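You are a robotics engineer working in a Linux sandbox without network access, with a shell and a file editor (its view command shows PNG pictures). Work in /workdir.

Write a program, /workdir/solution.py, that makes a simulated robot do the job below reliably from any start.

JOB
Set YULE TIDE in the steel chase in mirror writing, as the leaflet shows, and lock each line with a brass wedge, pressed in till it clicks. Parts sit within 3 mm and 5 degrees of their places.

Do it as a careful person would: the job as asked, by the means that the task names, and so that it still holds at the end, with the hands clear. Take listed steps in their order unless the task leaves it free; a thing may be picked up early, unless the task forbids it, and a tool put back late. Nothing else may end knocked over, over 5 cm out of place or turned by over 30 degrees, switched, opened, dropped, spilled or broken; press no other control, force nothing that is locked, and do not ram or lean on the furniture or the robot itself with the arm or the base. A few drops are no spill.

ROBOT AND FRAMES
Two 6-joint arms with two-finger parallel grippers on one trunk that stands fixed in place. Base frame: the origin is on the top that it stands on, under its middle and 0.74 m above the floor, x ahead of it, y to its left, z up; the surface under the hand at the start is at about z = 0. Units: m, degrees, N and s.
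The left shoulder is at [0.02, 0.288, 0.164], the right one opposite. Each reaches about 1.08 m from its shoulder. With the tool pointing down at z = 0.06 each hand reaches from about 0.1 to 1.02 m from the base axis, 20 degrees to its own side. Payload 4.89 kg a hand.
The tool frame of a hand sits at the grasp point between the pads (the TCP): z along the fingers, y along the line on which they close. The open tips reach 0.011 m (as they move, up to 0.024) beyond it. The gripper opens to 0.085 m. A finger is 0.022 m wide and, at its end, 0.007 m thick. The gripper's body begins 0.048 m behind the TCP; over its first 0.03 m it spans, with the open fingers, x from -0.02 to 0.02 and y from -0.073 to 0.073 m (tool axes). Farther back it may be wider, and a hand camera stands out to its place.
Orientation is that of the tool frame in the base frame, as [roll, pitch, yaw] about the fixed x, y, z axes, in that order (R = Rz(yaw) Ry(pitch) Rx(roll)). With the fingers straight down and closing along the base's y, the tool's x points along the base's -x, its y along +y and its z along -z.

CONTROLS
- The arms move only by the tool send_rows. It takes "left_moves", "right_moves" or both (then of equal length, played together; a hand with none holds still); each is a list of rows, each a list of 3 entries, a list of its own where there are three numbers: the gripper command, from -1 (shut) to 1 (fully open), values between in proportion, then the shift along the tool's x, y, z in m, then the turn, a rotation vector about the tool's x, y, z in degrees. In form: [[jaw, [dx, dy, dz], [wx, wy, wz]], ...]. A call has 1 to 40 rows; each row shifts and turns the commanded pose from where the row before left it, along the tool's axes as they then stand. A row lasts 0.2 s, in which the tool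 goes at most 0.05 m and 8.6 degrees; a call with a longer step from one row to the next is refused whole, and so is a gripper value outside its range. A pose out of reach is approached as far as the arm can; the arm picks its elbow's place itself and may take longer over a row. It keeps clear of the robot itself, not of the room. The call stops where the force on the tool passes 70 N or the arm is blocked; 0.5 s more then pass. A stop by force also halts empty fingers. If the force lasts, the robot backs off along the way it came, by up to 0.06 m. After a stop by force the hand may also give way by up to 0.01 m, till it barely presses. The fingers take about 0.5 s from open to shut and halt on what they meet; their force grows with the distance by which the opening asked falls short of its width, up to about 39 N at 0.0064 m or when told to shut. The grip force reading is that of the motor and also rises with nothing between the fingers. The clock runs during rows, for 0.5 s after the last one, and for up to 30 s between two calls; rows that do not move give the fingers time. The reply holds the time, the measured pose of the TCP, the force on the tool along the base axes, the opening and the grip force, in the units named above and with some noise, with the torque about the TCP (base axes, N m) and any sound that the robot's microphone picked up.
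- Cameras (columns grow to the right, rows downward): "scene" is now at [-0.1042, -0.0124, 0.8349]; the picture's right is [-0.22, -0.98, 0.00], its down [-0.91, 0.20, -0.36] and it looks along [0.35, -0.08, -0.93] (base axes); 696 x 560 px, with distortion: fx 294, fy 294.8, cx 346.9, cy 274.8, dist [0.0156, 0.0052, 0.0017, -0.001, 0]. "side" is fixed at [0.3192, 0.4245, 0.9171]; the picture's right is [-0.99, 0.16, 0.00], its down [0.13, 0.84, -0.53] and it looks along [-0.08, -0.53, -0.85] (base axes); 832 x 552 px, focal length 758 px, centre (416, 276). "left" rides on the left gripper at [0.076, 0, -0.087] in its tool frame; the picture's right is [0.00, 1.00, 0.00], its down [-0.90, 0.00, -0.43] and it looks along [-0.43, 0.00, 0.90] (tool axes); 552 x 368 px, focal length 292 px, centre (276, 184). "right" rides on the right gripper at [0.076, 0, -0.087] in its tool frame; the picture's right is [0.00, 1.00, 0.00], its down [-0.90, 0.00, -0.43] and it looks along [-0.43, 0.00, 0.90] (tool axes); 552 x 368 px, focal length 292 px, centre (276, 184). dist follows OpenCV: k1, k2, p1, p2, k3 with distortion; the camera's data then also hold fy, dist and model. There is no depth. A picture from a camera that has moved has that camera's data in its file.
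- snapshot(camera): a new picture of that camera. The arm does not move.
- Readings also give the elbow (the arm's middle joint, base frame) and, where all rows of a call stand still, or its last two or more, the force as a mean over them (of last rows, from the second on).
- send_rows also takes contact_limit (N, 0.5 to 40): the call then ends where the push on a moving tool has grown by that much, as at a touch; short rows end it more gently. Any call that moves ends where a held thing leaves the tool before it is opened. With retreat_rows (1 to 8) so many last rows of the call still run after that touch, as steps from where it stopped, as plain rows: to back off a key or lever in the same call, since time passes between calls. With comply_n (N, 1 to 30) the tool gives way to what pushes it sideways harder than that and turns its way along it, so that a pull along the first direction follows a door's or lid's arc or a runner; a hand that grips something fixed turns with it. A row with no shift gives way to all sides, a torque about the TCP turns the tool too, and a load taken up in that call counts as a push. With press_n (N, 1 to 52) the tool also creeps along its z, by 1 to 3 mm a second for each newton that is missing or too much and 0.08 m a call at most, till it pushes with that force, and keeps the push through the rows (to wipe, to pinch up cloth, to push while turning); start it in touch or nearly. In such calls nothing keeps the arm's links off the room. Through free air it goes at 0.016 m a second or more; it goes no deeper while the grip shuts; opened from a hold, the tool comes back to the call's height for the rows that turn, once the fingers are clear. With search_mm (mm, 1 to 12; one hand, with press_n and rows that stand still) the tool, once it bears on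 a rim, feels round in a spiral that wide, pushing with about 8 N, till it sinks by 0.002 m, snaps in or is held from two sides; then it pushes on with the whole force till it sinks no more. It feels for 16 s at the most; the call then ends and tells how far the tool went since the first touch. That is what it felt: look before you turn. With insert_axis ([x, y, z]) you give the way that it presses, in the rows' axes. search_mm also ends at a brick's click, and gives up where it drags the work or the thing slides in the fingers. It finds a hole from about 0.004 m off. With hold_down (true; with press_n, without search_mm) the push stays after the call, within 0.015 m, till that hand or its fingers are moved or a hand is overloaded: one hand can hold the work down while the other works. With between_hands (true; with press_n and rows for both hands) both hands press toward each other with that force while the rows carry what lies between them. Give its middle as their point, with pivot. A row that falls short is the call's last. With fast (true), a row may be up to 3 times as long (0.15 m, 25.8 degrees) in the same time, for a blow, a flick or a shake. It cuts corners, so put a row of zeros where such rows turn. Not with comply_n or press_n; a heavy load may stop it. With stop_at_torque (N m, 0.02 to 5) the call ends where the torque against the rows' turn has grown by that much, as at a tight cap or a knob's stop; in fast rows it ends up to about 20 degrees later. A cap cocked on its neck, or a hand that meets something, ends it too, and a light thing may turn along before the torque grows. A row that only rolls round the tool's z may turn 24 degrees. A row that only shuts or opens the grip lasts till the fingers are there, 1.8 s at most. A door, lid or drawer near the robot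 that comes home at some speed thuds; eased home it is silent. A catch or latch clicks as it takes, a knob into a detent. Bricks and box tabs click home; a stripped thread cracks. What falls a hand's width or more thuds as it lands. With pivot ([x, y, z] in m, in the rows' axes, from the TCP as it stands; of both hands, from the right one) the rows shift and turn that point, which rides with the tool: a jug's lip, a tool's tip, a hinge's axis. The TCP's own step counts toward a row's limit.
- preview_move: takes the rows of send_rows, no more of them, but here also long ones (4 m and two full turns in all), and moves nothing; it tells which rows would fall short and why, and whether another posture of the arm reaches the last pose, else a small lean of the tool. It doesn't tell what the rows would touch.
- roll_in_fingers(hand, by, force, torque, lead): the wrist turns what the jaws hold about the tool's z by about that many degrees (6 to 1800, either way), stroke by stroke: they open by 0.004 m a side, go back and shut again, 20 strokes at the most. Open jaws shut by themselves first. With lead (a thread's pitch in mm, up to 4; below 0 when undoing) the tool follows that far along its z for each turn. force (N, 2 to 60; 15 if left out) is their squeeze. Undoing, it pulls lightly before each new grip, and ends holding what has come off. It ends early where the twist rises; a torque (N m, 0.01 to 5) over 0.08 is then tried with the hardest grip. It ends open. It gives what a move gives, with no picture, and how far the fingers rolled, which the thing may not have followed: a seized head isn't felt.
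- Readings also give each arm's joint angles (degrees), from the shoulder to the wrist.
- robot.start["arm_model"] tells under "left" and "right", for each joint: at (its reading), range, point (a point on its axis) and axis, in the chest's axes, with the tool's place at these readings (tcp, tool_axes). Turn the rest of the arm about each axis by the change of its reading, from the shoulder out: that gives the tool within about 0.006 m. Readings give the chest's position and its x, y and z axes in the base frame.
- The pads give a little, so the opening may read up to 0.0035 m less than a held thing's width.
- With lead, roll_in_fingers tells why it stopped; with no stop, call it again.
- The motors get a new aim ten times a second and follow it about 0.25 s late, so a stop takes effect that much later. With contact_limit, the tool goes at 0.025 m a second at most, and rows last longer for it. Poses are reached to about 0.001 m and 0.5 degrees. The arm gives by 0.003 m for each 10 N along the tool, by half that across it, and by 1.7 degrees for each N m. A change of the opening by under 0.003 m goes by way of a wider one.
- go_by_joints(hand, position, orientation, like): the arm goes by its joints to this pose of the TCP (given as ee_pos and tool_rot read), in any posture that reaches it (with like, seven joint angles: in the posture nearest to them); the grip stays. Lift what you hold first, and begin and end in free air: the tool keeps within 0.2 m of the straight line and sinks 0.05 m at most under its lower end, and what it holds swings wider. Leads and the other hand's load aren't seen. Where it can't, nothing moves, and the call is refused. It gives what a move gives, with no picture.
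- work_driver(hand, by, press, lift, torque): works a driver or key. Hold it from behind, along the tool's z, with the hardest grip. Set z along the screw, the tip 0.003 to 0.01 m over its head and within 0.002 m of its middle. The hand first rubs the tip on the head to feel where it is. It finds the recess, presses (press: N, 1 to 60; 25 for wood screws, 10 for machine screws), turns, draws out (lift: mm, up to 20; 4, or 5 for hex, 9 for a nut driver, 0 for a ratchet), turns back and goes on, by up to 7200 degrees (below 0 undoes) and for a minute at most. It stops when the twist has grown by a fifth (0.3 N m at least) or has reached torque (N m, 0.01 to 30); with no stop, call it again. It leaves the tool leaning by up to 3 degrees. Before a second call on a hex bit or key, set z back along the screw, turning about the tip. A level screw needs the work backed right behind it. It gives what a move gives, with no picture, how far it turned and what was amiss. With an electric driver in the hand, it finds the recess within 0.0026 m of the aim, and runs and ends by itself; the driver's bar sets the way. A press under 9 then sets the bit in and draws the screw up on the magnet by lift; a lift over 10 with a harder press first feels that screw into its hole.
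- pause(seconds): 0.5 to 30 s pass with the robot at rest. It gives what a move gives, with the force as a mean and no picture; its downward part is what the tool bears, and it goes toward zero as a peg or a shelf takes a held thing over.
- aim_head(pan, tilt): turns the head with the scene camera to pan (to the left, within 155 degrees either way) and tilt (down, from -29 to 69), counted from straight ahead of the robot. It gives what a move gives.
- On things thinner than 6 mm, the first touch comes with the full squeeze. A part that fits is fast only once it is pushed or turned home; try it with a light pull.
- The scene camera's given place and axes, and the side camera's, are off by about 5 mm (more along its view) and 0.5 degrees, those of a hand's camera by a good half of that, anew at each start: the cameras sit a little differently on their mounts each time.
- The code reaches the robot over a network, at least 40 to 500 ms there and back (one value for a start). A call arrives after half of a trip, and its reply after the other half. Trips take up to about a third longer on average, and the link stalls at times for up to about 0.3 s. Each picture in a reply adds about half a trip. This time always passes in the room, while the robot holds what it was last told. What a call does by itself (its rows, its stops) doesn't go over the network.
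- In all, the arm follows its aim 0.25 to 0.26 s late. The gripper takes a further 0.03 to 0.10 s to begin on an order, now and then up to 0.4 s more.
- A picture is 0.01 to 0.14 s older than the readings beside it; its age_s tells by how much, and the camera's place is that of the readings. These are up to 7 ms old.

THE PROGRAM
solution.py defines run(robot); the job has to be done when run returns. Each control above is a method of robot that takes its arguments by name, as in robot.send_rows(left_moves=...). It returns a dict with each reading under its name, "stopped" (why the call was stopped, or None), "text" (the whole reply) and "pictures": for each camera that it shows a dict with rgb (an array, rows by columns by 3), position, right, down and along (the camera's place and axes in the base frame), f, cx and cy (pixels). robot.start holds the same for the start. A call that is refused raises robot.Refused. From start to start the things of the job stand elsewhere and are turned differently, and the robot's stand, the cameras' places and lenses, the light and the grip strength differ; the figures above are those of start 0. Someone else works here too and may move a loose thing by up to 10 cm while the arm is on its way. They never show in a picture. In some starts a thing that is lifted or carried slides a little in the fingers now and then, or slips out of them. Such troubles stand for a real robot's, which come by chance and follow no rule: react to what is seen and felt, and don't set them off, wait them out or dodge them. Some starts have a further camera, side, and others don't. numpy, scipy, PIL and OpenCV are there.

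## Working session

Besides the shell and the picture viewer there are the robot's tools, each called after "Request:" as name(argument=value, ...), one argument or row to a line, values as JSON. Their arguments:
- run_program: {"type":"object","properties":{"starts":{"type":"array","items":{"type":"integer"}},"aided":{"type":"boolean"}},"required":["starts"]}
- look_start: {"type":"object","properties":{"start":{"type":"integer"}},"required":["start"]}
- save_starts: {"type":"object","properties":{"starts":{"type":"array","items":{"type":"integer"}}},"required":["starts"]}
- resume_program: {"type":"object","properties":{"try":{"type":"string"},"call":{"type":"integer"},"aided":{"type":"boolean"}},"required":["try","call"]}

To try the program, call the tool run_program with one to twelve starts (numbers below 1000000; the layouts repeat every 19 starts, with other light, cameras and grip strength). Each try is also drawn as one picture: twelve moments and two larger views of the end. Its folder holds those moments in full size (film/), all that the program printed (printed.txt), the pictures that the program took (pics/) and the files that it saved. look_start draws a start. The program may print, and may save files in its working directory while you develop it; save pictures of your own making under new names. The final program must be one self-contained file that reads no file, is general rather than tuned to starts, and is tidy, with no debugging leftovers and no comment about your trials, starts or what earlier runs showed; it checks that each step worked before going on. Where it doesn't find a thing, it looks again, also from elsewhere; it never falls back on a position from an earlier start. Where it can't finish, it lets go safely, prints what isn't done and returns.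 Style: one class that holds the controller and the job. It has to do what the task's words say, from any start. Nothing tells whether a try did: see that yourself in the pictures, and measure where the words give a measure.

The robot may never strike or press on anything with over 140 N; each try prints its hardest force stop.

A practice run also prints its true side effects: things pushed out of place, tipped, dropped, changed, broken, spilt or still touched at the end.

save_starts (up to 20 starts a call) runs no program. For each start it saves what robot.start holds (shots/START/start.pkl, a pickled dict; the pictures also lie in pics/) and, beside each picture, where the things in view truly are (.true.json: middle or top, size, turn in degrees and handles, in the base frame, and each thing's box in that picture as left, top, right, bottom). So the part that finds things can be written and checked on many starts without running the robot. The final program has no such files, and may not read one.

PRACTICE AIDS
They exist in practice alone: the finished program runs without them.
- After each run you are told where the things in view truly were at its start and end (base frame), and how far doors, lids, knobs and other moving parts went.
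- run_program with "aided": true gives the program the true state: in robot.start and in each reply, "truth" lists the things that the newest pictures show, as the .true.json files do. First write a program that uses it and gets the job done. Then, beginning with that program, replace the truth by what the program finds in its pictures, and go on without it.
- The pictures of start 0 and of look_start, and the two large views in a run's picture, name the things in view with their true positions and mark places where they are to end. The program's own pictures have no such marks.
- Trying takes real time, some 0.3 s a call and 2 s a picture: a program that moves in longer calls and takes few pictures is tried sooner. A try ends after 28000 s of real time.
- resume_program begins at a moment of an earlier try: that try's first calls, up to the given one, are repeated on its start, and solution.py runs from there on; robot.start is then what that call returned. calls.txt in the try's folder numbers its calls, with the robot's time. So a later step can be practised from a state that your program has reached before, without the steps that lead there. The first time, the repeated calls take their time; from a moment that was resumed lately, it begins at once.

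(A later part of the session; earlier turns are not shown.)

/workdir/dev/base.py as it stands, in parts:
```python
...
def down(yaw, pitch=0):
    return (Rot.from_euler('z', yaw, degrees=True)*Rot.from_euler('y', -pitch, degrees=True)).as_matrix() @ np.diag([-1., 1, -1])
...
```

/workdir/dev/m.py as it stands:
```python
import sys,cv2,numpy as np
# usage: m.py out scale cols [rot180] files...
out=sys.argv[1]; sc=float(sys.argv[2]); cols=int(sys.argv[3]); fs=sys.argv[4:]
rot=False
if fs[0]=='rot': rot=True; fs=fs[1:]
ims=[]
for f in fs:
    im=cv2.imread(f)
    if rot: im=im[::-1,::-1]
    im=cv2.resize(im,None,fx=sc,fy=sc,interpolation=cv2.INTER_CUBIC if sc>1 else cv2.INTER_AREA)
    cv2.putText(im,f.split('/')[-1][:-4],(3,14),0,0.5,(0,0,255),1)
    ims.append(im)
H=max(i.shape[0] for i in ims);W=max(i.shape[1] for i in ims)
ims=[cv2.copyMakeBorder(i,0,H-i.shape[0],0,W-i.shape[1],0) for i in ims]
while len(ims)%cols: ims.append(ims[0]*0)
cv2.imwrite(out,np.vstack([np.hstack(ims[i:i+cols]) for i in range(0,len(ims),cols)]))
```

View /workdir/tmp/a.png

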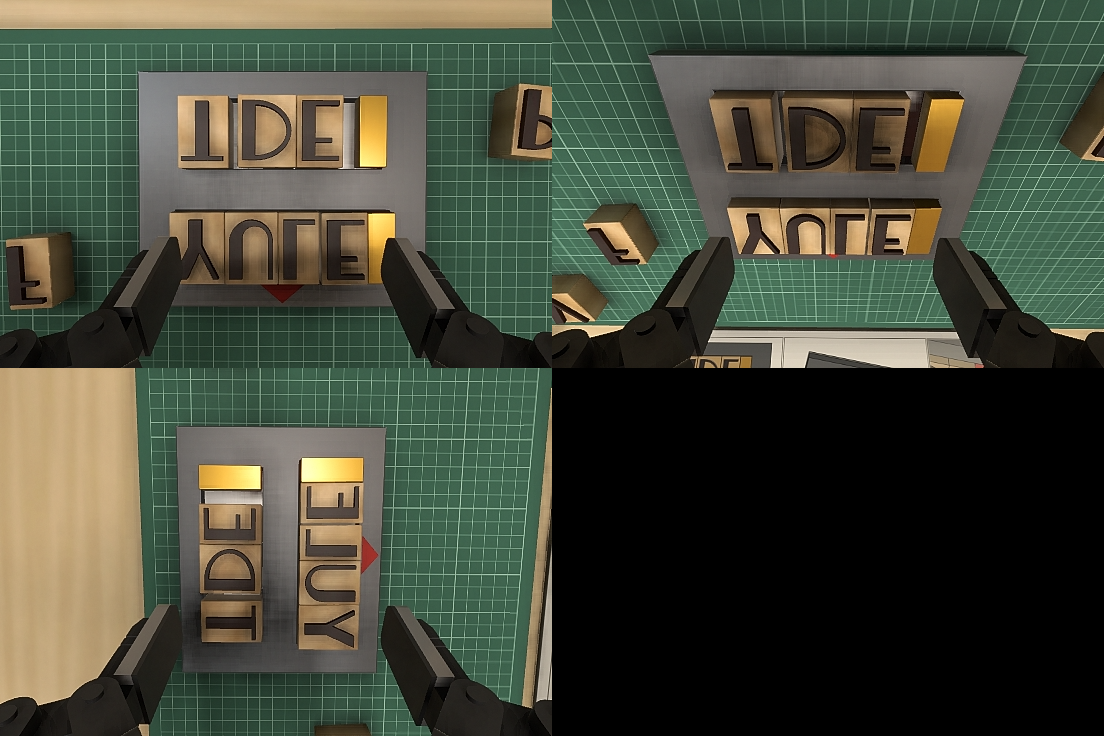

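```bash
cd /workdir/dev; python t5.py | tail -45; cd ..; cat runs/006_start14/solution.py; head -20 runs/006_start14/calls.txt | cut -c1-250; ls runs/006_start14/pics | head; cat runs/006_start14/pics/$(ls runs/006_start14/pics | grep json | sed -n 8p)
```

```text
(2, '3', 'the arm is stretched') 1
(2, '3', 'the arm would meet the other arm') 37
(2, '3', "the arm would meet the robot's body") 3
(2, '4', 'joint 3 at its end (1 is at the shoulder)') 1
(2, '4', 'the arm would meet the other arm') 162
(2, '4', "the arm would meet the robot's body") 15
(0, "eet the robot's body", 'cam', 'own.base') 4 [0.027 0.028 0.033 0.04  0.043]
(0, "eet the robot's body", 'cam', 'own.fore') 2 [0.021 0.022 0.022 0.023 0.023]
(0, "eet the robot's body", 'cam', 'own.sh') 60 [-0.006  0.01   0.02   0.027  0.047]
(0, "eet the robot's body", 'fing', 'own.base') 15 [0.003 0.007 0.021 0.031 0.043]
(0, "eet the robot's body", 'fing', 'own.sh') 41 [0.007 0.021 0.028 0.03  0.032]
(0, "eet the robot's body", 'gr', 'own.base') 3 [0.019 0.02  0.02  0.031 0.043]
(0, "eet the robot's body", 'gr', 'own.sh') 23 [0.012 0.022 0.027 0.029 0.04 ]
(0, "eet the robot's body", 'w1', 'own.base') 44 [0.047 0.048 0.048 0.049 0.05 ]
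(0, "eet the robot's body", 'w3', 'own.sh') 5 [0.042 0.043 0.044 0.045 0.046]
(1, 'eet the other arm', 'cam', 'oth.sh') 2 [0.012 0.012 0.013 0.013 0.013]
(1, 'eet the other arm', 'fing', 'oth.sh') 1 [0.019 0.019 0.019 0.019 0.019]
(1, 'eet the other arm', 'gr', 'oth.sh') 4 [0.013 0.013 0.017 0.022 0.025]
(1, 'eet the other arm', 'w3', 'oth.sh') 3 [0.018 0.018 0.019 0.023 0.027]
(1, "eet the robot's body", 'cam', 'pole.po') 10 [-0.021 -0.017 -0.016 -0.013 -0.009]
(1, "eet the robot's body", 'fing', 'pole.pb') 7 [-0.003  0.003  0.009  0.01   0.013]
(1, "eet the robot's body", 'fing', 'pole.pl') 27 [-0.027 -0.023 -0.017 -0.012 -0.005]
(1, "eet the robot's body", 'gr', 'own.sh') 1 [0.045 0.045 0.045 0.045 0.045]
(1, "eet the robot's body", 'gr', 'pole.pl') 44 [-0.04  -0.022 -0.013 -0.004  0.009]
(1, "eet the robot's body", 'gr', 'pole.po') 5 [-0.011 -0.007 -0.004 -0.003 -0.002]
(1, "eet the robot's body", 'w1', 'own.base') 2 [0.045 0.045 0.045 0.046 0.046]
(1, "eet the robot's body", 'w3', 'pole.pl') 3 [-0.014 -0.012 -0.009 -0.009 -0.008]
(2, 'eet the other arm', 'cam', 'oth.base') 4 [0.01  0.011 0.012 0.013 0.014]
(2, 'eet the other arm', 'cam', 'oth.sh') 34 [-0.014 -0.003  0.008  0.015  0.021]
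(2, 'eet the other arm', 'cam', 'oth.up') 4 [-0.01   0.001  0.011  0.018  0.02 ]
(2, 'eet the other arm', 'fing', 'oth.base') 1 [0.026 0.026 0.026 0.026 0.026]
(2, 'eet the other arm', 'fing', 'oth.sh') 37 [0.008 0.014 0.016 0.021 0.025]
(2, 'eet the other arm', 'gr', 'oth.sh') 46 [0.001 0.01  0.017 0.023 0.03 ]
(2, 'eet the other arm', 'gr', 'oth.up') 1 [0.026 0.026 0.026 0.026 0.026]
(2, 'eet the other arm', 'w1', 'oth.up') 3 [0.027 0.029 0.031 0.035 0.04 ]
(2, 'eet the other arm', 'w2', 'pole.po') 1 [-0.006 -0.006 -0.006 -0.006 -0.006]
(2, 'eet the other arm', 'w3', 'oth.sh') 30 [0.009 0.017 0.02  0.028 0.043]
(2, 'eet the other arm', 'w3', 'oth.up') 1 [0.015 0.015 0.015 0.015 0.015]
(2, "eet the robot's body", 'cam', 'oth.base') 1 [0.018 0.018 0.018 0.018 0.018]
(2, "eet the robot's body", 'cam', 'oth.sh') 1 [0.019 0.019 0.019 0.019 0.019]
(2, "eet the robot's body", 'fing', 'oth.base') 7 [0.025 0.028 0.029 0.033 0.034]
(2, "eet the robot's body", 'gr', 'oth.base') 1 [0.031 0.031 0.031 0.031 0.031]
(2, "eet the robot's body", 'gr', 'oth.sh') 3 [0.024 0.027 0.03  0.031 0.031]
(2, "eet the robot's body", 'w2', 'oth.sh') 1 [0.027 0.027 0.027 0.027 0.027]
(2, "eet the robot's body", 'w2', 'pole.po') 1 [-0.017 -0.017 -0.017 -0.017 -0.017]
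import sys,re; sys.path.insert(0,'/workdir/dev')
from base import *
from kin import ik
def wrap(a): return (a+180)%360-180
def run(robot):
    c = C(robot); c.verbose=False
    T=robot.start['truth']; T=T['things'] if isinstance(T,dict) else T
    ch=np.array([0.32,0.0055])
    yawnow={'left':0,'right':0}
    def mv(h,p,yaw,**kw):
        p0=c.cmd[h][0]; y0=yawnow[h]; n=int(abs(yaw-y0)//90)+1
        c.go(h,*[(p0+(np.array(p)-p0)*(i+1)/n,down(y0+(yaw-y0)*(i+1)/n)) for i in range(n)],**kw); yawnow[h]=yaw
        if np.linalg.norm(c.pose(h)[0]-p)>0.004 and not kw.get('contact_limit'): print('SHORT',p,yaw);c.extra()
    def park(h):
        s=1 if h=='left' else -1
        mv(h,np.r_[c.cmd[h][0][:2],0.2],yawnow[h]); mv(h,[0.45,s*0.36,0.33],0)
    for h,s in (('left',1),('right',-1)): mv(h,[0.45,s*0.36,0.33],0)
    used=[];cur=None
    for v,end,word in ((0.034,0.0657,'yulew'),(-0.034,0.0607,'tidew')):
        right=end
        for L in word:
            nm='brass wedge' if L=='w' else f'letter {L} block'
            t=[t for t in T if t['name']==nm and t not in used][0];used.append(t)
            p=np.array(t['centre']);w=t['size'][0];top=t['foot_top_z'][1]-(0 if L=='w' else 0.003)
            h='left' if p[1]>0 else 'right'
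            if cur and cur!=h: park(cur)
            cur=h; s=1 if h=='left' else -1
            off=max(0,0.013-w/2)
            bx=np.array([np.cos(np.radians(t['yaw'])),np.sin(np.radians(t['yaw'])),0])
            y=wrap(t['yaw']+s*30)-s*30; py=-90
            if abs(y+s*30)>120: y=wrap(t['yaw']+180+s*30)-s*30; py=90
            c.jaw[h]=1
            mv(h,np.r_[c.cmd[h][0][:2],0.14],yawnow[h])
            vy=0 if p[0]>0.22 else s*-60
            mv(h,np.r_[p[:2],0.14],vy)
            for pit,d in ((-22,0.15),(10,0.15)):
                c.go(h,look(np.r_[p[:2],top],d,vy,pit));c.snap(h,'look_'+L)
            g=np.r_[(p-bx*off)[:2],top-0.0075+0.0224]
            mv(h,g+[0,0,0.05],y);c.snap(h,'pre_'+L)
            c.grip(h,0.056)
            mv(h,g,y,step=0.012);c.grip(h,0)
            mv(h,g+[0,0,0.045],y);c.snap(h,'held_'+L)
            gap=0.0 if L=='w' else 0.005
            u=right-w/2-off-gap
            if L=='w': u=-end+w/2-off
            q=np.array([ch[0]+v,ch[1]-u,0.012+(0.019 if L=='w' else 0.02)-0.0075+0.0224])
            mv(h,q+[0,0,0.04],py);mv(h,q+[0,0,0.014],py,step=0.01);c.snap(h,'over_'+L)
            mv(h,q+[0,0,-0.002],py,step=0.002,contact_limit=4);print(L,h,'depth',c.pose(h)[0]-q);c.st(h)
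            if L=='w':
                c.snap(h,'touch_w')
                if c.pose(h)[0][2]-q[2]>0.008: c.send(h,[[-1,[0,0,0],[0,0,0]]]*3,press_n=8,search_mm=3);c.extra();c.st(h);c.snap(h,'touch_w')
                for F in (10,15,20,25,30,40):
                    c.send(h,[[-1,[0,0,0],[0,0,0]]]*4,press_n=F);print(F,c.pose(h)[0]-q);c.extra();c.st(h)
                    if 'click' in c.last['text']: break
            else:
                if c.pose(h)[0][2]-q[2]>0.003:
                    c.send(h,[[-1,[0,0,0],[0,0,0]]]*3,press_n=8,search_mm=3);c.extra();print('depth',c.pose(h)[0]-q)
                pp,R=c.cmd[h]
                c.go(h,(pp+[0,0,0.001],R),(pp+[0,-0.012,0.001],R),step=0.002,contact_limit=4);print('slid',c.pose(h)[0]-q-[0,-gap,0]);c.st(h)
            c.grip(h,0.052);c.extra()
            pp,R=c.cmd[h];c.go(h,(pp+[0,0,0.04],R));r=c.snap(h,'done_'+L);print(thing(r,nm,q))
            right-=w
    c.jaw[h]=1
    mv(h,[0.3,0,0.14],0)
    for yaw,pitch,d in [(0,-25,0.17),(0,10,0.17),(-90,-20,0.2)]:
        c.go(h,look(np.r_[ch,0.03],d,yaw,pitch)); c.snap(h,'final')
    c.save()
1 1.3 s send_rows
2 3.5 s send_rows
3 5.1 s send_rows
4 6.8 s send_rows
5 8.0 s send_rows
6 8.1 s snapshot
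7 9.6 s send_rows
8 9.7 s snapshot
9 11.0 s send_rows
10 11.1 s snapshot
11 12.2 s send_rows
12 13.8 s send_rows
13 15.3 s send_rows
14 16.2 s send_rows
15 16.3 s snapshot
16 19.8 s send_rows
17 21.0 s send_rows
18 21.1 s snapshot
19 24.0 s send_rows
20 25.9 s send_rows
000_left.json
000_left.png
000_right.json
000_right.png
000_scene.json
000_scene.png
000_side.json
000_side.png
007_left.json
007_left.png
{"position": [0.2774, 0.1459, 0.1751], "right": [-0.342, 0.9397, -0.0019], "down": [0.8484, 0.3096, 0.4293], "along": [0.404, 0.1452, -0.9031], "f": 292.5, "cx": 276.0, "cy": 184.0, "age_s": 0.064}
```

```bash
cd /workdir; python - <<'E'
import json,pickle
for s in range(19):
    d=pickle.load(open(f'shots/{s}/start.pkl','rb'))
    T={}
    import glob
    for f in glob.glob(f'shots/{s}/pics/*.true.json'):
        for t in json.load(open(f))['things']: T[t['name']]=t
    c=T['type project board']['centre']
    print(s,c[:2],[(n[:9],[round(T[n]['centre'][i]-c[i],3) for i in range(2)],T[n].get('yaw'),T[n].get('top_z')) for n in T if 'leaflet' in n or 'shirt' in n], list(d['pictures']), d['left_tool_rot'], d['right_tool_rot'], round(d['pictures']['left']['f'],1), round(d['pictures']['right']['f'],1), d['pictures']['left']['rgb'].shape)
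E
```

```text
Traceback (most recent call last):
  File "<stdin>", line 8, in <module>
KeyError: 'type project board'
```

```bash
cd /workdir; python - <<'E'
import json,pickle
for s in range(19):
    d=pickle.load(open(f'shots/{s}/start.pkl','rb'))
    T={}
    import glob
    for f in glob.glob(f'shots/{s}/pics/*.true.json'):
        for t in json.load(open(f))['things']: T[t['name']]=t
    print(s,[(n[:9],T[n]['centre'][:2],T[n].get('yaw'),T[n].get('top_z')) for n in T if 'leaflet' in n or 'shirt' in n], list(d['pictures']), d['left_tool_rot'][2], d['right_tool_rot'][2], round(d['pictures']['left']['f'],1), round(d['pictures']['right']['f'],1), d['pictures']['left']['rgb'].shape)
print([k for k in d if k not in('arm_model',)])
E
python dev/m.py tmp/a.png 0.55 5 shots/{0,1,2,3,4,5,6,7,8,9,10,11,12,13,14,15,16,17,18}/pics/000_scene.png
```

```text
0 [('type leaf', [0.578, 0.007], -89.0, None), ('blue t-sh', [0.409, -0.459], None, 0.117), ('grey shir', [0.405, -0.465], -90.0, None), ('red t-shi', [0.4, 0.379], None, 0.125), ('white shi', [0.405, 0.375], -90.0, None)] ['scene', 'right', 'left', 'side'] -179.9 -180.0 292.5 292.5 (368, 552, 3)
1 [('type leaf', [0.625, 0.105], -90.0, None), ('red t-shi', [0.45, 0.529], None, 0.125), ('white shi', [0.455, 0.525], -90.0, None), ('blue t-sh', [0.459, -0.31], None, 0.117)] ['scene', 'right', 'left', 'side'] -180.0 -180.0 292.5 292.5 (368, 552, 3)
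2 [('type leaf', [0.625, 0.005], -90.0, None), ('red t-shi', [0.45, 0.429], None, 0.125), ('white shi', [0.455, 0.425], -90.0, None)] ['scene', 'right', 'left', 'side'] -180.0 -180.0 292.5 292.5 (368, 552, 3)
3 [('red t-shi', [0.45, 0.429], None, 0.125), ('type leaf', [0.625, 0.005], -90.0, None), ('white shi', [0.455, 0.425], -90.0, None)] ['scene', 'right', 'left', 'side'] 180.0 180.0 292.5 292.5 (368, 552, 3)
4 [('type leaf', [0.525, 0.005], -90.0, None), ('red t-shi', [0.35, 0.429], None, 0.125), ('white shi', [0.355, 0.425], -90.0, None)] ['scene', 'right', 'left', 'side'] -180.0 180.0 292.5 292.5 (368, 552, 3)
5 [('type leaf', [0.625, 0.055], -90.0, None), ('red t-shi', [0.45, 0.479], None, 0.125), ('white shi', [0.455, 0.475], -90.0, None), ('blue t-sh', [0.459, -0.36], None, 0.117)] ['scene', 'right', 'left', 'side'] 180.0 -180.0 292.5 292.5 (368, 552, 3)
6 [('type leaf', [0.625, 0.055], -90.0, None), ('red t-shi', [0.45, 0.479], None, 0.125)] ['scene', 'right', 'left', 'side'] 180.0 180.0 292.5 292.5 (368, 552, 3)
7 [('type leaf', [0.633, -0.007], -90.0, None), ('red t-shi', [0.45, 0.429], None, 0.125), ('white shi', [0.455, 0.425], -90.0, None)] ['scene', 'right', 'left', 'side'] -180.0 180.0 292.5 292.5 (368, 552, 3)
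8 [('type leaf', [0.625, -0.095], -90.0, None), ('red t-shi', [0.45, 0.329], None, 0.125), ('blue t-sh', [0.459, -0.51], None, 0.117), ('white shi', [0.455, 0.325], -90.0, None)] ['scene', 'right', 'left', 'side'] -180.0 180.0 292.5 292.5 (368, 552, 3)
9 [('type leaf', [0.578, -0.033], -90.0, None), ('blue t-sh', [0.409, -0.46], None, 0.116), ('grey shir', [0.405, -0.466], -90.0, None), ('red t-shi', [0.4, 0.379], None, 0.125)] ['scene', 'right', 'left', 'side'] 180.0 -180.0 292.5 292.5 (368, 552, 3)
10 [('type leaf', [0.625, 0.005], -90.0, None), ('red t-shi', [0.45, 0.429], None, 0.125), ('white shi', [0.455, 0.425], -90.0, None)] ['scene', 'right', 'left', 'side'] 180.0 -180.0 292.5 292.5 (368, 552, 3)
11 [('type leaf', [0.575, -0.045], -90.0, None), ('red t-shi', [0.4, 0.379], None, 0.125), ('white shi', [0.405, 0.375], -90.0, None), ('blue t-sh', [0.409, -0.46], None, 0.117)] ['scene', 'right', 'left', 'side'] -180.0 180.0 292.5 292.5 (368, 552, 3)
12 [('type leaf', [0.575, 0.005], -90.0, None), ('red t-shi', [0.4, 0.429], None, 0.125), ('white shi', [0.405, 0.425], -90.0, None)] ['scene', 'right', 'left', 'side'] -180.0 180.0 292.5 292.5 (368, 552, 3)
13 [('type leaf', [0.625, -0.095], -90.0, None), ('blue t-sh', [0.459, -0.51], None, 0.117), ('red t-shi', [0.45, 0.329], None, 0.125), ('grey shir', [0.455, -0.515], -90.0, None), ('white shi', [0.455, 0.325], -90.0, None)] ['scene', 'right', 'left', 'side'] 180.0 -180.0 292.5 292.5 (368, 552, 3)
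14 [('type leaf', [0.625, 0.005], -90.0, None), ('red t-shi', [0.45, 0.429], None, 0.125), ('white shi', [0.455, 0.425], -90.0, None)] ['scene', 'right', 'left', 'side'] -180.0 -180.0 292.5 292.5 (368, 552, 3)
15 [('type leaf', [0.625, 0.005], -90.0, None), ('blue t-sh', [0.459, -0.41], None, 0.117), ('red t-shi', [0.45, 0.429], None, 0.125), ('white shi', [0.455, 0.425], -90.0, None)] ['scene', 'right', 'left', 'side'] -180.0 180.0 292.5 292.5 (368, 552, 3)
16 [('red t-shi', [0.4, 0.429], None, 0.125), ('white shi', [0.405, 0.425], -90.0, None), ('type leaf', [0.58, -0.019], -90.0, None)] ['scene', 'right', 'left', 'side'] -180.0 -180.0 292.5 292.5 (368, 552, 3)
17 [('type leaf', [0.575, -0.045], -90.0, None), ('red t-shi', [0.4, 0.379], None, 0.125), ('white shi', [0.405, 0.375], -90.0, None)] ['scene', 'right', 'left', 'side'] 180.0 -180.0 292.5 292.5 (368, 552, 3)
18 [('type leaf', [0.575, -0.095], -90.0, None), ('blue t-sh', [0.409, -0.509], None, 0.117), ('grey shir', [0.405, -0.515], -90.0, None)] ['scene', 'right', 'left', 'side'] -179.9 180.0 292.5 292.5 (368, 552, 3)
['stopped', 'text', 'clock', 'left_ee_pos', 'left_tool_rot', 'left_wrist_force', 'left_ft_torque', 'left_gripper_width', 'left_grasp_force', 'left_joint angles', 'left_elbow', 'right_ee_pos', 'right_tool_rot', 'right_wrist_force', 'right_ft_torque', 'right_gripper_width', 'right_grasp_force', 'right_joint angles', 'right_elbow', 'chest position', 'chest axes', 'pictures']
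```

View /workdir/tmp/a.png

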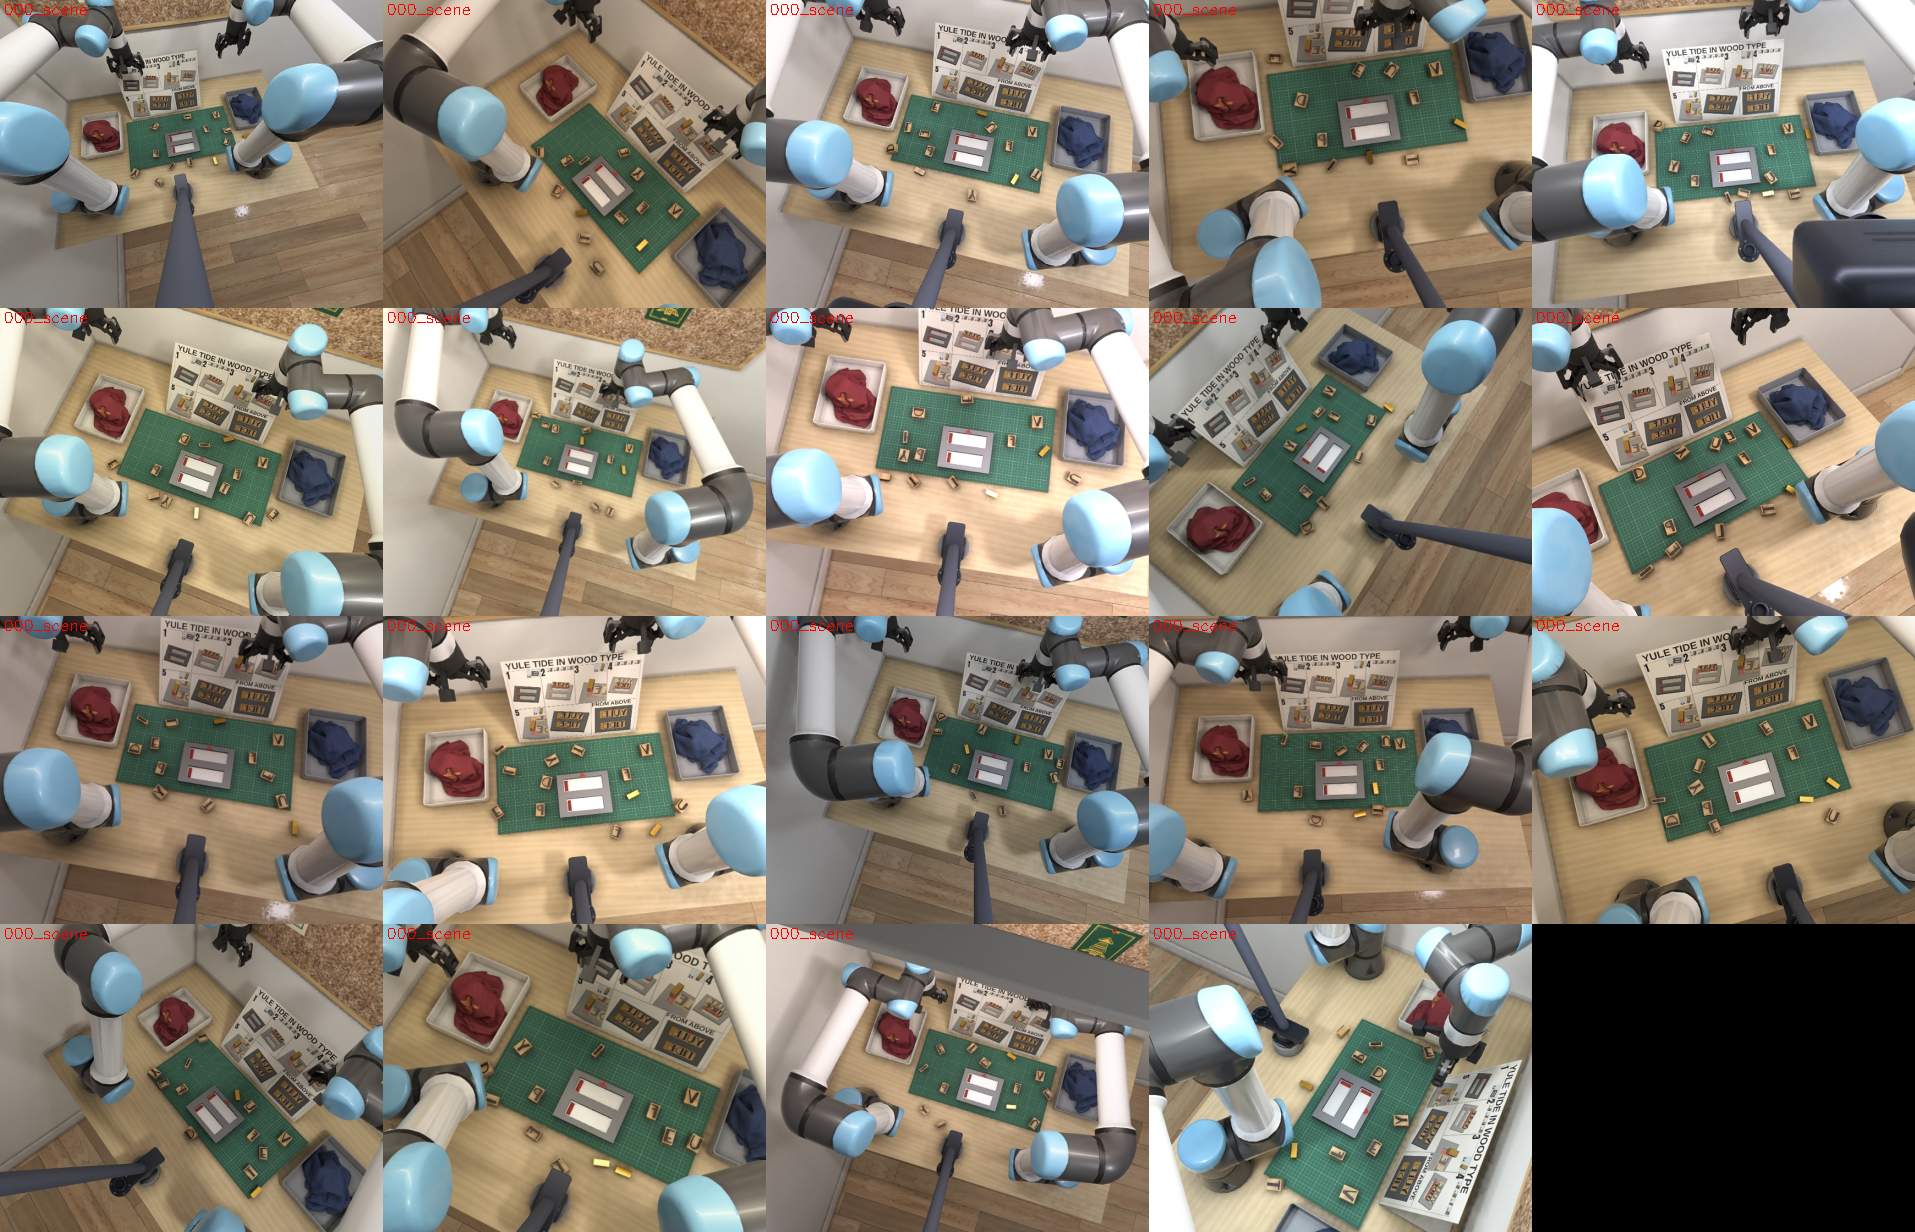

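```bash
mkdir -p /workdir/dev/parts && cd /workdir/dev && cat > parts/10_geometry.py <<'E'
# ---------------------------------------------------------------- geometry

X, Y, Z = np.eye(3)
DOWN = np.diag([-1.0, 1.0, -1.0])


def unit(v):
    return v / np.maximum(np.linalg.norm(v, axis=-1, keepdims=True), 1e-12)


def dot(a, b):
    return (a * b).sum(-1)


def grid(*axes):
    """All combinations of the values, one a row."""
    return np.stack(np.meshgrid(*axes, indexing="ij"), -1).reshape(-1, len(axes))


def shift(offset):
    """The 4 x 4 pose (or stack of poses) that moves by offset."""
    offset = np.asarray(offset, float)
    pose = np.tile(np.eye(4), offset.shape[:-1] + (1, 1))
    pose[..., :3, 3] = offset
    return pose


def turn(axis, degrees=1.0):
    """The pose (or stack of poses) that turns by the rotation vector axis * degrees."""
    vector = np.asarray(axis, float) * np.asarray(degrees, float)[..., None]
    pose = shift(np.zeros(vector.shape))
    matrices = Rotation.from_rotvec(vector.reshape(-1, 3), degrees=True).as_matrix()
    pose[..., :3, :3] = matrices.reshape(vector.shape + (3,))
    return pose


def frame(x, y, z, origin=(0, 0, 0)):
    pose = shift(origin)
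    pose[:3, :3] = Rotation.from_matrix(np.column_stack([x, y, z])).as_matrix()
    return pose


def swing(a, b):
    """The shortest rotation vector, in degrees, that takes direction a to direction b."""
    axis = np.cross(a, b)
    return unit(axis) * np.degrees(np.arctan2(np.linalg.norm(axis), a @ b))


def rotation_of(pose):
    return Rotation.from_matrix(pose[..., :3, :3]).as_rotvec(degrees=True)


def place(pose, points):
    """Points (n, 3) given in the pose or poses, in the frame that those are given in."""
    return points @ np.swapaxes(pose[..., :3, :3], -1, -2) + pose[..., None, :3, 3]


def pointing_down(yaw, pitch=0.0):
    """A tool whose camera faces along yaw; a negative pitch makes the camera look steeper."""
    return turn(Z, yaw) @ turn(Y, 180.0 - np.asarray(pitch, float))


def glide(start, goal, long_way=False, step=0.045):
    """Poses along the straight line from start to goal, no more than a row apart."""
    lean = swing(start[:3, 2], goal[:3, 2])
    roll = rotation_of(inv(turn(lean) @ start) @ goal)[2]
    if long_way:
        roll -= np.copysign(360, roll)
    line = goal[:3, 3] - start[:3, 3]
    rows = max(np.linalg.norm(line) / step, np.hypot(np.linalg.norm(lean), roll) / 7, 1)
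    share = np.linspace(0, 1, int(np.ceil(rows)) + 1)[1:]
    poses = turn(lean, share) @ start @ turn(Z, roll * share)
    poses[:, :3, 3] = start[:3, 3] + share[:, None] * line
    return poses


def box_distance(points, pose, low, high):
    """Signed distance from the box low..high that stands at pose."""
    local = (points - pose[:3, 3]) @ pose[:3, :3]
    out = np.maximum(low - local, local - high)
    return np.linalg.norm(np.maximum(out, 0), axis=-1) + np.minimum(out.max(-1), 0)


def rod_distance(points, a, b):
    """Distance of points (..., n, 3) from the rod or rods a..b (..., 3)."""
    along, offset = (b - a)[..., None, :], points - a[..., None, :]
    share = np.clip(dot(offset, along) / dot(along, along), 0, 1)
    return np.linalg.norm(offset - share[..., None] * along, axis=-1)


E
cat > parts/20_robot.py <<'E'
# ---------------------------------------------------------------- the robot's own shape

SIDE = {"left": 1, "right": -1}
OTHER = {"left": "right", "right": "left"}
OPEN = 0.085
CAMERA = frame((0, 1, 0), (-0.903, 0, -0.43), (-0.43, 0, 0.903), (0.076, 0, -0.087))
HEAD_POLE = [((0, 0, 0), (0, 0, 0.06), 0.05), ((-0.08, 0, 0.08), (0.045, 0, 0.08), 0.022),
             ((0, 0, 0.08), (-0.12, 0, 0.85), 0.015)]


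def tip_reach(opening):
    """How far the fingertips stand out beyond the TCP."""
    return np.sqrt(0.0575 ** 2 - (0.037 - (OPEN - opening) / 2) ** 2) - 0.033


def finger_balls(opening):
    """Balls (x, y, z, radius) in the tool frame that fill the finger on the +y side."""
    pad = grid([-0.007, 0, 0.007], [0.004], -np.arange(0.004, 0.035, 0.006), [0.004])
    corners = grid([-0.011, 0, 0.011], [0, 0.0075], [0], [0])
    back = grid([-0.007, 0.007], [0.009], [-0.027, -0.037], [0.007])
    joints = np.vstack([grid([-0.012, 0, 0.012], [0.006], [-0.047], [0.008]),
                        grid([-0.005, 0.005], [0.022], [-0.05], [0.01])])
    return np.vstack([pad, corners, back, joints]) + [0, opening / 2, tip_reach(opening), 0]


def hand_balls(opening):
    """Balls in the tool frame that fill the fingers, the gripper's body and its camera."""
    links = np.vstack([grid([-0.007, 0.007], [0.01, 0.03], [-0.06], [0.013]),
                       grid([0], [0.047 + opening / 8], [-0.055, -0.07, -0.088], [0.015]),
                       grid([-0.02, 0.02], [0.02], [-0.1], [0.02])])
    half = np.vstack([finger_balls(opening), links])
    middle = [(0, 0, -0.13, 0.042), (0, 0, -0.17, 0.042), (0, 0, -0.21, 0.045),
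              (0.055, 0, -0.11, 0.02), (0.085, 0, -0.105, 0.026)]
    return np.vstack([half, half * [1, -1, 1, 1], middle])


def arm_shape(hand, tools):
    """The arm's links as rods (a, b, radius) at these tool poses, the last joint's angle,
    and whether the arm's usual posture reaches them."""
    mirror = np.array([1, -SIDE[hand], 1])
    base = np.array([0.06, -0.42, 0.164])
    x, z, tcp = (tools[..., :3, column] * mirror for column in (0, 2, 3))
    wrist = tcp - 0.242 * z
    to_wrist = wrist - base
    radius = np.hypot(to_wrist[..., 0], to_wrist[..., 1])
    pan = np.arctan2(to_wrist[..., 1], to_wrist[..., 0]) - np.arcsin(np.minimum(0.134 / radius, 1))
    ahead = np.stack([np.cos(pan), np.sin(pan), 0 * pan], -1)
    across = np.cross(Z, ahead)
    neck = unit(np.cross(z, across))
    end = to_wrist - 0.1 * neck - 0.134 * across
    bend = (dot(end, end) - 0.425 ** 2 - 0.392 ** 2) / (2 * 0.425 * 0.392)
    angle = np.arccos(np.clip(bend, -1, 1))
    lift = (np.arctan2(dot(end, ahead), end[..., 2])
            - np.arctan2(0.392 * np.sin(angle), 0.425 + 0.392 * np.cos(angle)))[..., None]
    elbow = base + 0.425 * (np.sin(lift) * ahead + np.cos(lift) * Z)
    roll = np.degrees(np.arctan2(dot(np.cross(neck, -x), z), -dot(x, neck)))
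    rods = {"base": (base * [1, 1, 0], base, 0.065),
            "shoulder": (base, base + 0.158 * across, 0.06),
            "upper arm": (base + 0.138 * across, elbow + 0.138 * across, 0.05),
            "elbow": (elbow + 0.138 * across, elbow, 0.058),
            "forearm": (elbow, base + end, 0.04),
            "wrist": (base + end - 0.015 * across, wrist - 0.1 * neck, 0.042),
            "neck": (wrist - 0.1 * neck, wrist, 0.042),
            "hand": (wrist - 0.02 * z, tcp, 0.045)}
    reached = ((radius > 0.17) & (-0.85 < bend) & (bend < 0.93) & (np.abs(roll) < 168)
               & (np.abs(dot(z, across)) < 0.9))
    return {name: (a * mirror, b * mirror, r) for name, (a, b, r) in rods.items()}, roll, reached


E
cat > parts/00_head.py <<'E'
"""Sets YULE TIDE in the chase in mirror writing and locks each line with a brass wedge."""

from types import SimpleNamespace

import cv2
import numpy as np
from numpy.linalg import inv
from scipy import ndimage
from scipy.optimize import least_squares
from scipy.spatial import ConvexHull
from scipy.spatial.transform import Rotation

E
cat > collect.py <<'E'
import sys,pickle,time
for f in ('00_head','10_geometry','20_robot'): exec(open(f'/workdir/dev/parts/{f}.py').read())
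np.set_printoptions(suppress=True,precision=4,linewidth=160)
class Col:
    def __init__(s,robot):
        s.robot=robot; s.last=robot.start; s.opening={h:OPEN for h in SIDE}; s.aim={h:s.tool(h) for h in SIDE}; s.log=[]; s.boxes=[]; s.things={}
        s.park={h:shift([0.42,0.33*SIDE[h],0.31])@pointing_down(0) for h in SIDE}; s.c=None
    def tool(s,h):
        T=shift(s.last[h+'_ee_pos']);T[:3,:3]=Rotation.from_euler('xyz',s.last[h+'_tool_rot'],degrees=True).as_matrix();return T
    def rows(s,h,poses):
        st=inv(np.concatenate([s.aim[h][None],poses[:-1]]))@poses
        return [[s.opening[h]/OPEN*2-1,d.tolist(),w.tolist()] for d,w in zip(st[:,:3,3],rotation_of(st))]
    def send(s,h,poses):
        for i in range(0,len(poses),40):
            P=poses[i:i+40]; s.last=s.robot.send_rows(**{h+'_moves':s.rows(h,P)})
            m=s.tool(h);a=P[-1];e=m[:3,3]-a[:3,3]
            if s.last['stopped'] or np.linalg.norm(e)>0.004: print('SHORT',h,e,s.last['text'][:300]); s.aim[h]=m; return False
            s.aim[h]=shift(0.5*e)@a@turn(rotation_of(inv(a)@m),0.2)
        return True
    def margin(s,h,tools):
        rods,roll,ok=arm_shape(h,tools)
        B=hand_balls(s.opening[h])[::3]; B=np.vstack([B,hand_balls(OPEN)[-5:]])
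        pts=place(tools,B[:,:3]); rad=B[:,3]
        arm=[(a[...,None,:]+(b-a)[...,None,:]*np.linspace(0,1,n)[:,None],np.full(n,r)) for (a,b,r),n in ((rods['forearm'],7),(rods['wrist'],4),(rods['neck'],3))]
        ap=np.concatenate([a for a,_ in arm],-2); ar=np.concatenate([r for _,r in arm])
        allp=np.concatenate([pts,ap],-2); allr=np.r_[rad,ar]
        m=[(rod_distance(pts,a,b)-rad-r).min(-1)-0.03 for a,b,r in (rods[k] for k in('base','shoulder','upper arm','forearm'))]
        m+=[(rod_distance(ap[...,7:,:],a,b)-ar[7:]-r).min(-1)-0.045 for a,b,r in (rods['base'],)]
        m+=[(rod_distance(allp,a,b)-allr-r).min(-1)-0.035 for a,b,r in arm_shape(OTHER[h],s.aim[OTHER[h]])[0].values()]
        m+=[(rod_distance(allp,np.array(a),np.array(b))-allr-r).min(-1)-0.015 for a,b,r in HEAD_POLE]
        env=allp[...,2]-0.045
        for T,lo,hi in s.boxes: env=np.minimum(env,box_distance(allp,T,np.array(lo),np.array(hi)))
        m.append((env-allr).min(-1)-0.012)
        return np.where(ok,np.min(m,0),-1),roll
    def route(s,h,goal):
        a=s.aim[h]; top=max(a[2,3],goal[2,3])
        for hub in (False,True):
          for H in (None,top,top+0.05,max(top,0.2),max(top,0.31)):
            for lw in (False,True):
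                if H is None:
                    if hub: continue
                    legs=[glide(a,goal,lw)]
                else:
                    u,v=shift(Z*(H-a[2,3]))@a,shift(Z*(H-goal[2,3]))@goal
                    mid=glide(u,v,lw); legs=[glide(a,u),mid,glide(v,goal)]
                    if hub:
                        m=mid[len(mid)//2].copy(); m=turn(swing(m[:3,2],-Z))@m; m[:3,3]=[0.36,(u[1,3]+v[1,3])/4,H]
                        legs[1]=np.concatenate([glide(u,m),glide(m,v)])
                P=np.concatenate([a[None]]+legs); mg,roll=s.margin(h,P)
                if mg.min()>=min(0,mg[0]-0.001) and np.abs(np.diff(roll)).max()<60: return legs
    def travel(s,h,goal):
        legs=s.route(h,goal)
        if legs is None: return False
        P=np.concatenate(legs); Q=P[np.unique(np.r_[np.arange(2,len(P),3),np.cumsum([len(l) for l in legs])-1])]
        t=s.robot.preview_move(**{h+'_moves':s.rows(h,Q)})['text']
        if 'every row is in reach' not in t: print('PREVIEW',h,goal[:3,3],t[:200]); return False
        for l in legs:
            if np.abs(l[-1]-s.aim[h]).max()>0.002 and not s.send(h,l): return False
        return True
    def use(s,h):
        o=OTHER[h]
        if np.linalg.norm(s.aim[o][:3,3]-s.park[o][:3,3])>0.01:
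            if not s.travel(o,s.park[o]): print('cannot park',o)
    def snap(s,h,tag):
        r=s.robot.snapshot(camera=h); p=r['pictures'][h]
        for t in r['truth']:
            k=t['name']
            if k in('letter e block','brass wedge'):
                k=k+str(np.round(t['centre'][:2],2))
                if any(n.startswith(t['name']) and np.linalg.norm(np.array(u['centre'])-t['centre'])<0.01 for n,u in s.things.items()): continue
            s.things[k]=t
        s.log.append(dict(h=h,tag=tag,pic=p,pose=s.tool(h),truth=r['truth']))
    def look(s,h,eye,target,tag,yaw=None,pitches=(-25,-10,5,20)):
        s.use(h)
        G=grid(np.arange(-180,180,15),pitches); T=pointing_down(G[:,0],G[:,1]); T=shift(eye-(T@CAMERA)[:,:3,3])@T
        q=place(inv(T@CAMERA),np.array([target]))[:,0]; u,v=q[:,0]/q[:,2],q[:,1]/q[:,2]
        ok=(s.margin(h,T)[0]>0.002)&(np.abs(u)<0.45)&(v>-0.4)&(v<0.06)
        ref=s.aim[h] if yaw is None else pointing_down(yaw,-25)
        cost=np.linalg.norm(rotation_of(inv(ref)@T),axis=1)/90+np.hypot(u,v+0.1)*(2 if yaw is None else 0.2)
        for i in [i for i in np.argsort(cost) if ok[i]][:3]:
            if s.travel(h,T[i]): s.snap(h,tag); return True
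        return False
def run(robot):
    s=Col(robot); t0=time.time()
    for h in SIDE:
        a=s.aim[h]; s.send(h,glide(a,shift(Z*max(0,0.31-a[2,3]))@a))
    for h in SIDE: s.travel(h,s.park[h])
    for h in SIDE:
        s.look(h,np.array([0.28,0.12*SIDE[h],0.41]),[0.3,0.12*SIDE[h],0],'first',0)
    c=np.array(s.things['steel type chase']['centre'])*[1,1,0]; s.c=c
    s.boxes=[(shift(c+[0.135,y,0]),[-0.125,-0.1,0],[0.125,0.1,0.052]) for y in(0.42,-0.42)]+[(shift(c+[0.135,y,0]),[-0.1,-0.08,0],[0.1,0.08,0.125]) for y in(0.42,-0.42)]
    s.boxes+=[(shift(c+[0.2,0,0])@turn(Y,25),[0,-0.26,-0.05],[0.2,0.27,0.3]),(shift(c),[0.43,-2,0],[2,2,2]),(shift(c),[-2,0.65,0],[2,2,2])]
    s.park={h:shift([0.42,c[1]+0.36*SIDE[h],0.31])@pointing_down(0) for h in SIDE}
    for h in ('right','left'):
        k=SIDE[h]
        for x,y in ((0.27,0.14),(0.25,0.43),(0.02,0.43)):
            e=c+[x,y*k,0.41]; ok=s.look(h,e,c+[x*0.9,y*k*0.85,0],'high',0) or s.look(h,e+[0.08,0,0],c+[x*0.9+0.05,y*k*0.85,0],'high',0)
            if not ok: print('no view',h,x,y)
        for x,y in ((0.1,0.26),(-0.11,0.26),(-0.15,0.09),(0.12,0.09)):
            e=c+[x,y*k,0.29]
            if not (s.look(h,e,e*[1,1,0],'low',0) or s.look(h,e+[0.05,0,0],e*[1,1,0],'low',0)): print('no view',h,x,y)
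        for yaw,back in ((-90,0.0),(0,0.11),(90,0.1)):
            d=np.array([np.cos(np.radians(yaw)),np.sin(np.radians(yaw)),0])
            T=pointing_down(yaw,-22 if back==0 else 10); T=shift(c+Z*(0.21 if back==0 else 0.19)-d*back-(T@CAMERA)[:3,3])@T
            if s.travel(h,T): s.snap(h,'cal')
            else: print('no cal',h,yaw)
    todo=[t for n,t in s.things.items() if 'wedge' in n or ('block' in n and (t['tilt']>5))]
    rest=[t for n,t in s.things.items() if 'block' in n and t not in todo]
    rng=np.random.default_rng(int(abs(s.last['clock'])*10)); todo+=[rest[i] for i in rng.permutation(len(rest))[:2]]
    for t in sorted(todo,key=lambda t:-t['centre'][1]):
        p=np.array(t['centre']); h='left' if p[1]>c[1] else 'right'; n=0
        s.look(h,p+[0,0,0.18],p,('close',t['name'],tuple(p))) or s.look(h,p+[0.04,-0.02*SIDE[h],0.18],p,('close',t['name'],tuple(p)))
        for az in (180,60,-60):
            for d in (0,30,-30,55,-55):
                a=np.radians(az+d)
                if s.look(h,p+[0.11*np.cos(a),0.11*np.sin(a),0.15],p,('close',t['name'],tuple(p))): n+=1;break
        print(t['name'],p,t['tilt'],n)
    pickle.dump(dict(log=s.log,things=list(s.things.values())),open('log.pkl','wb'))
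    print('pictures',len(s.log),'clock',s.last['clock'],'real',time.time()-t0)
E
cat > ../solution.py <<'E'
exec(open('/workdir/dev/collect.py').read())
E
python - <<'E'
import pickle,sys
exec(open('collect.py').read())
from kin import ik
print(pointing_down(30,10)); import base; print(base.down(30,10))
for l in pickle.load(open('../runs/003_start0/log.pkl','rb'))[::4]:
    T=shift(l['pose'][0]);T[:3,:3]=l['pose'][1]
    r,roll,ok=arm_shape(l['h'],T); print(roll,ok,l['last'][l['h']+'_joint angles'],r['elbow'][0],l['last'][l['h']+'_elbow'], (T@CAMERA)[:3,3]-l['pic']['position'], (T@CAMERA)[:3,2]-l['pic']['along'])
print(tip_reach(0.085),tip_reach(0.042),tip_reach(0), len(hand_balls(0.05)))
E
```

```text
[[-0.8529 -0.5     0.1504  0.    ]
 [-0.4924  0.866   0.0868  0.    ]
 [-0.1736  0.     -0.9848  0.    ]
 [ 0.      0.      0.      1.    ]]
[[-0.8529 -0.5     0.1504]
 [-0.4924  0.866   0.0868]
 [-0.1736  0.     -0.9848]]
35.94120605080732 True [38.9, 19.7, 0.0, 100.9, 100.6, 74.5, 36.0] [0.0847 0.2226 0.5641] [0.168, 0.3221, 0.5679] [ 0.0001 -0.0004 -0.0003] [-0.0012  0.      0.    ]
6.4841661117237255 True [51.0, 6.6, 0.0, 123.6, 140.0, 90.9, 6.4] [-0.0164  0.2951  0.5862] [0.0869, 0.377, 0.5877] [-0.0006 -0.0006 -0.    ] [0.0017 0.0007 0.0004]
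19.34059355668543 True [21.3, 21.9, 0.0, 103.8, 102.2, 80.8, 19.3] [0.1576 0.2339 0.5584] [0.2074, 0.3569, 0.5593] [-0.0002 -0.0002 -0.0006] [ 0.0003 -0.0025  0.    ]
-25.58683853000178 True [44.4, 30.2, 0.0, 92.1, 122.4, 90.0, -25.6] [0.116  0.172  0.5314] [0.2096, 0.2649, 0.5321] [-0.0001 -0.0008  0.0001] [-0.0014 -0.0009  0.0002]
114.62347574801865 True [44.0, -5.2, 0.0, 136.8, 127.2, 98.9, 114.6] [-0.064   0.3479  0.5872] [0.028, 0.4398, 0.5892] [-0.0003 -0.0001 -0.0003] [-0.0004 -0.0015 -0.0011]
-38.76442243889066 False [-35.9, -40.7, 0.0, 158.6, 115.2, 92.0, -38.7] [-0.0836 -0.1456  0.4861] [-0.1607, -0.2488, 0.4869] [ 0.0011 -0.001   0.0004] [ 0.0008 -0.0001  0.0003]
0.01101420225336363 0.022371472799628513 0.02423635208501674 89
```

Request:
run_program(
  starts=[0,4],
  aided=true,
)

```text
start 0: the program ran to its end; ended at 255 s after 161 calls; force stops 0; side effects: none; picture: runs/009_start0/film.png
truly, at the start (base frame, m): letter y block middle [0.149, 0.223, 0.017], turned 54.0 degrees; letter u block middle [0.287, -0.31, 0.021], turned -177.0 degrees; letter l block middle [0.15, -0.062, 0.017], turned -93.0 degrees; letter e block middle [0.219, -0.287, 0.021], turned -126.0 degrees; letter t block middle [0.42, -0.107, 0.021], turned -5.0 degrees; letter i block middle [0.148, 0.035, 0.016], turned 47.0 degrees; letter d block middle [0.398, 0.088, 0.021], turned 54.0 degrees; letter e block middle [0.078, 0.111, 0.012], turned 127.0 degrees; brass wedge middle [0.239, -0.412, 0.01], turned -171.0 degrees; brass wedge middle [0.129, -0.197, 0.01], turned 91.0 degrees; type leaflet middle [0.578, 0.007, 0.133], turned -89.0 degrees; letter v block middle [0.4, -0.275, 0.021], turned -85.0 degrees; blue t-shirt middle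 [0.409, -0.459, 0.038]; grey shirt tray middle [0.405, -0.465, 0.025], turned -90.0 degrees; red t-shirt middle [0.4, 0.379, 0.039]; white shirt tray middle [0.405, 0.375, 0.025], turned -90.0 degrees
truly, at the end (base frame, m): letter y block middle [0.149, 0.223, 0.017], turned 54.0 degrees; letter u block middle [0.287, -0.31, 0.021], turned -177.0 degrees; letter l block middle [0.15, -0.062, 0.017], turned -93.0 degrees; letter e block middle [0.219, -0.287, 0.021], turned -126.0 degrees; letter t block middle [0.42, -0.107, 0.021], turned -5.0 degrees; letter i block middle [0.148, 0.035, 0.016], turned 47.0 degrees; letter d block middle [0.398, 0.088, 0.021], turned 54.0 degrees; letter e block middle [0.078, 0.111, 0.012], turned 127.0 degrees; brass wedge middle [0.239, -0.412, 0.01], turned -171.0 degrees; brass wedge middle [0.129, -0.197, 0.01], turned 91.0 degrees; blue t-shirt middle [0.409, -0.459, 0.038]; grey shirt tray middle [0.405, -0.465, 0.025], turned -90.0 degrees; letter v block middle [0.4, -0.275, 0.021], turned -85.0 degrees; letter f block middle [0.32, -0.195, 0.021], turned -87.0 degrees; red t-shirt middle [0.4, 0.379, 0.039]; white shirt tray middle [0.405, 0.375, 0.025], turned -90.0 degrees
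PREVIEW left [0.1574 0.2326 0.1112] left hand would fall short: row 7, 8, 9, 10, 11, 12 (row 7: the arm would meet the robot's body; short by 0.001 m and 9.0 degrees; another posture of the arm reaches the last pose)
letter y block [0.149 0.223 0.017] 14 2
letter i block [0.148 0.035 0.016] 22 3
letter l block [ 0.15  -0.062  0.017] 16 3
letter f block [ 0.32  -0.195  0.021] 0 3
brass wedge [ 0.129 -0.197  0.01 ] 0 3
letter e block [ 0.219 -0.287  0.021] 0 2
brass wedge [ 0.239 -0.412  0.01 ] 0 2
pictures 46 clock 254.1 real 223.37470889091492

start 4: the program crashed; ended at 15 s after 14 calls; force stops 0; side effects: none; picture: runs/009_start4/film.png
truly, at the start (base frame, m): letter y block middle [0.244, 0.228, 0.021], turned -108.0 degrees; letter u block middle [0.161, -0.123, 0.021], turned -63.0 degrees; letter l block middle [0.116, -0.017, 0.021], turned -22.0 degrees; letter e block middle [0.374, 0.089, 0.021], turned -25.0 degrees; letter t block middle [0.094, -0.201, 0.012], turned 5.0 degrees; letter i block middle [0.107, 0.041, 0.018], turned 104.0 degrees; letter d block middle [0.422, 0.28, 0.019], turned 65.0 degrees; letter e block middle [0.356, 0.177, 0.021], turned -120.0 degrees; brass wedge middle [0.106, -0.105, 0.01], turned 3.0 degrees; brass wedge middle [0.325, -0.304, 0.008], turned -90.0 degrees; type leaflet middle [0.525, 0.005, 0.133], turned -90.0 degrees; red t-shirt middle [0.35, 0.429, 0.039]; white shirt tray middle [0.355, 0.425, 0.025], turned -90.0 degrees; letter v block middle [0.35, -0.225, 0.021], turned -85.0 degrees; letter f block middle [0.27, -0.145, 0.021], turned -87.0 degrees; letter p block middle [0.18, 0.155, 0.021], turned -96.0 degrees
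truly, at the end (base frame, m): letter y block middle [0.244, 0.228, 0.021], turned -108.0 degrees; letter u block middle [0.161, -0.123, 0.021], turned -63.0 degrees; letter l block middle [0.116, -0.017, 0.021], turned -22.0 degrees; letter e block middle [0.374, 0.089, 0.021], turned -25.0 degrees; letter t block middle [0.094, -0.201, 0.012], turned 5.0 degrees; letter i block middle [0.107, 0.041, 0.018], turned 104.0 degrees; letter d block middle [0.422, 0.28, 0.019], turned 65.0 degrees; letter e block middle [0.356, 0.177, 0.021], turned -120.0 degrees; brass wedge middle [0.106, -0.105, 0.01], turned 3.0 degrees; brass wedge middle [0.325, -0.304, 0.008], turned -90.0 degrees; letter f block middle [0.27, -0.145, 0.021], turned -87.0 degrees; red t-shirt middle [0.35, 0.429, 0.039]; letter v block middle [0.35, -0.225, 0.021], turned -85.0 degrees; white shirt tray middle [0.355, 0.425, 0.025], turned -90.0 degrees; type project board middle [0.265, 0.005, 0.005], turned -90.0 degrees; type leaflet middle [0.525, 0.005, 0.133], turned -90.0 degrees
Traceback (most recent call last):
  File "<string>", line 90, in run
KeyError: 'steel type chase'
```

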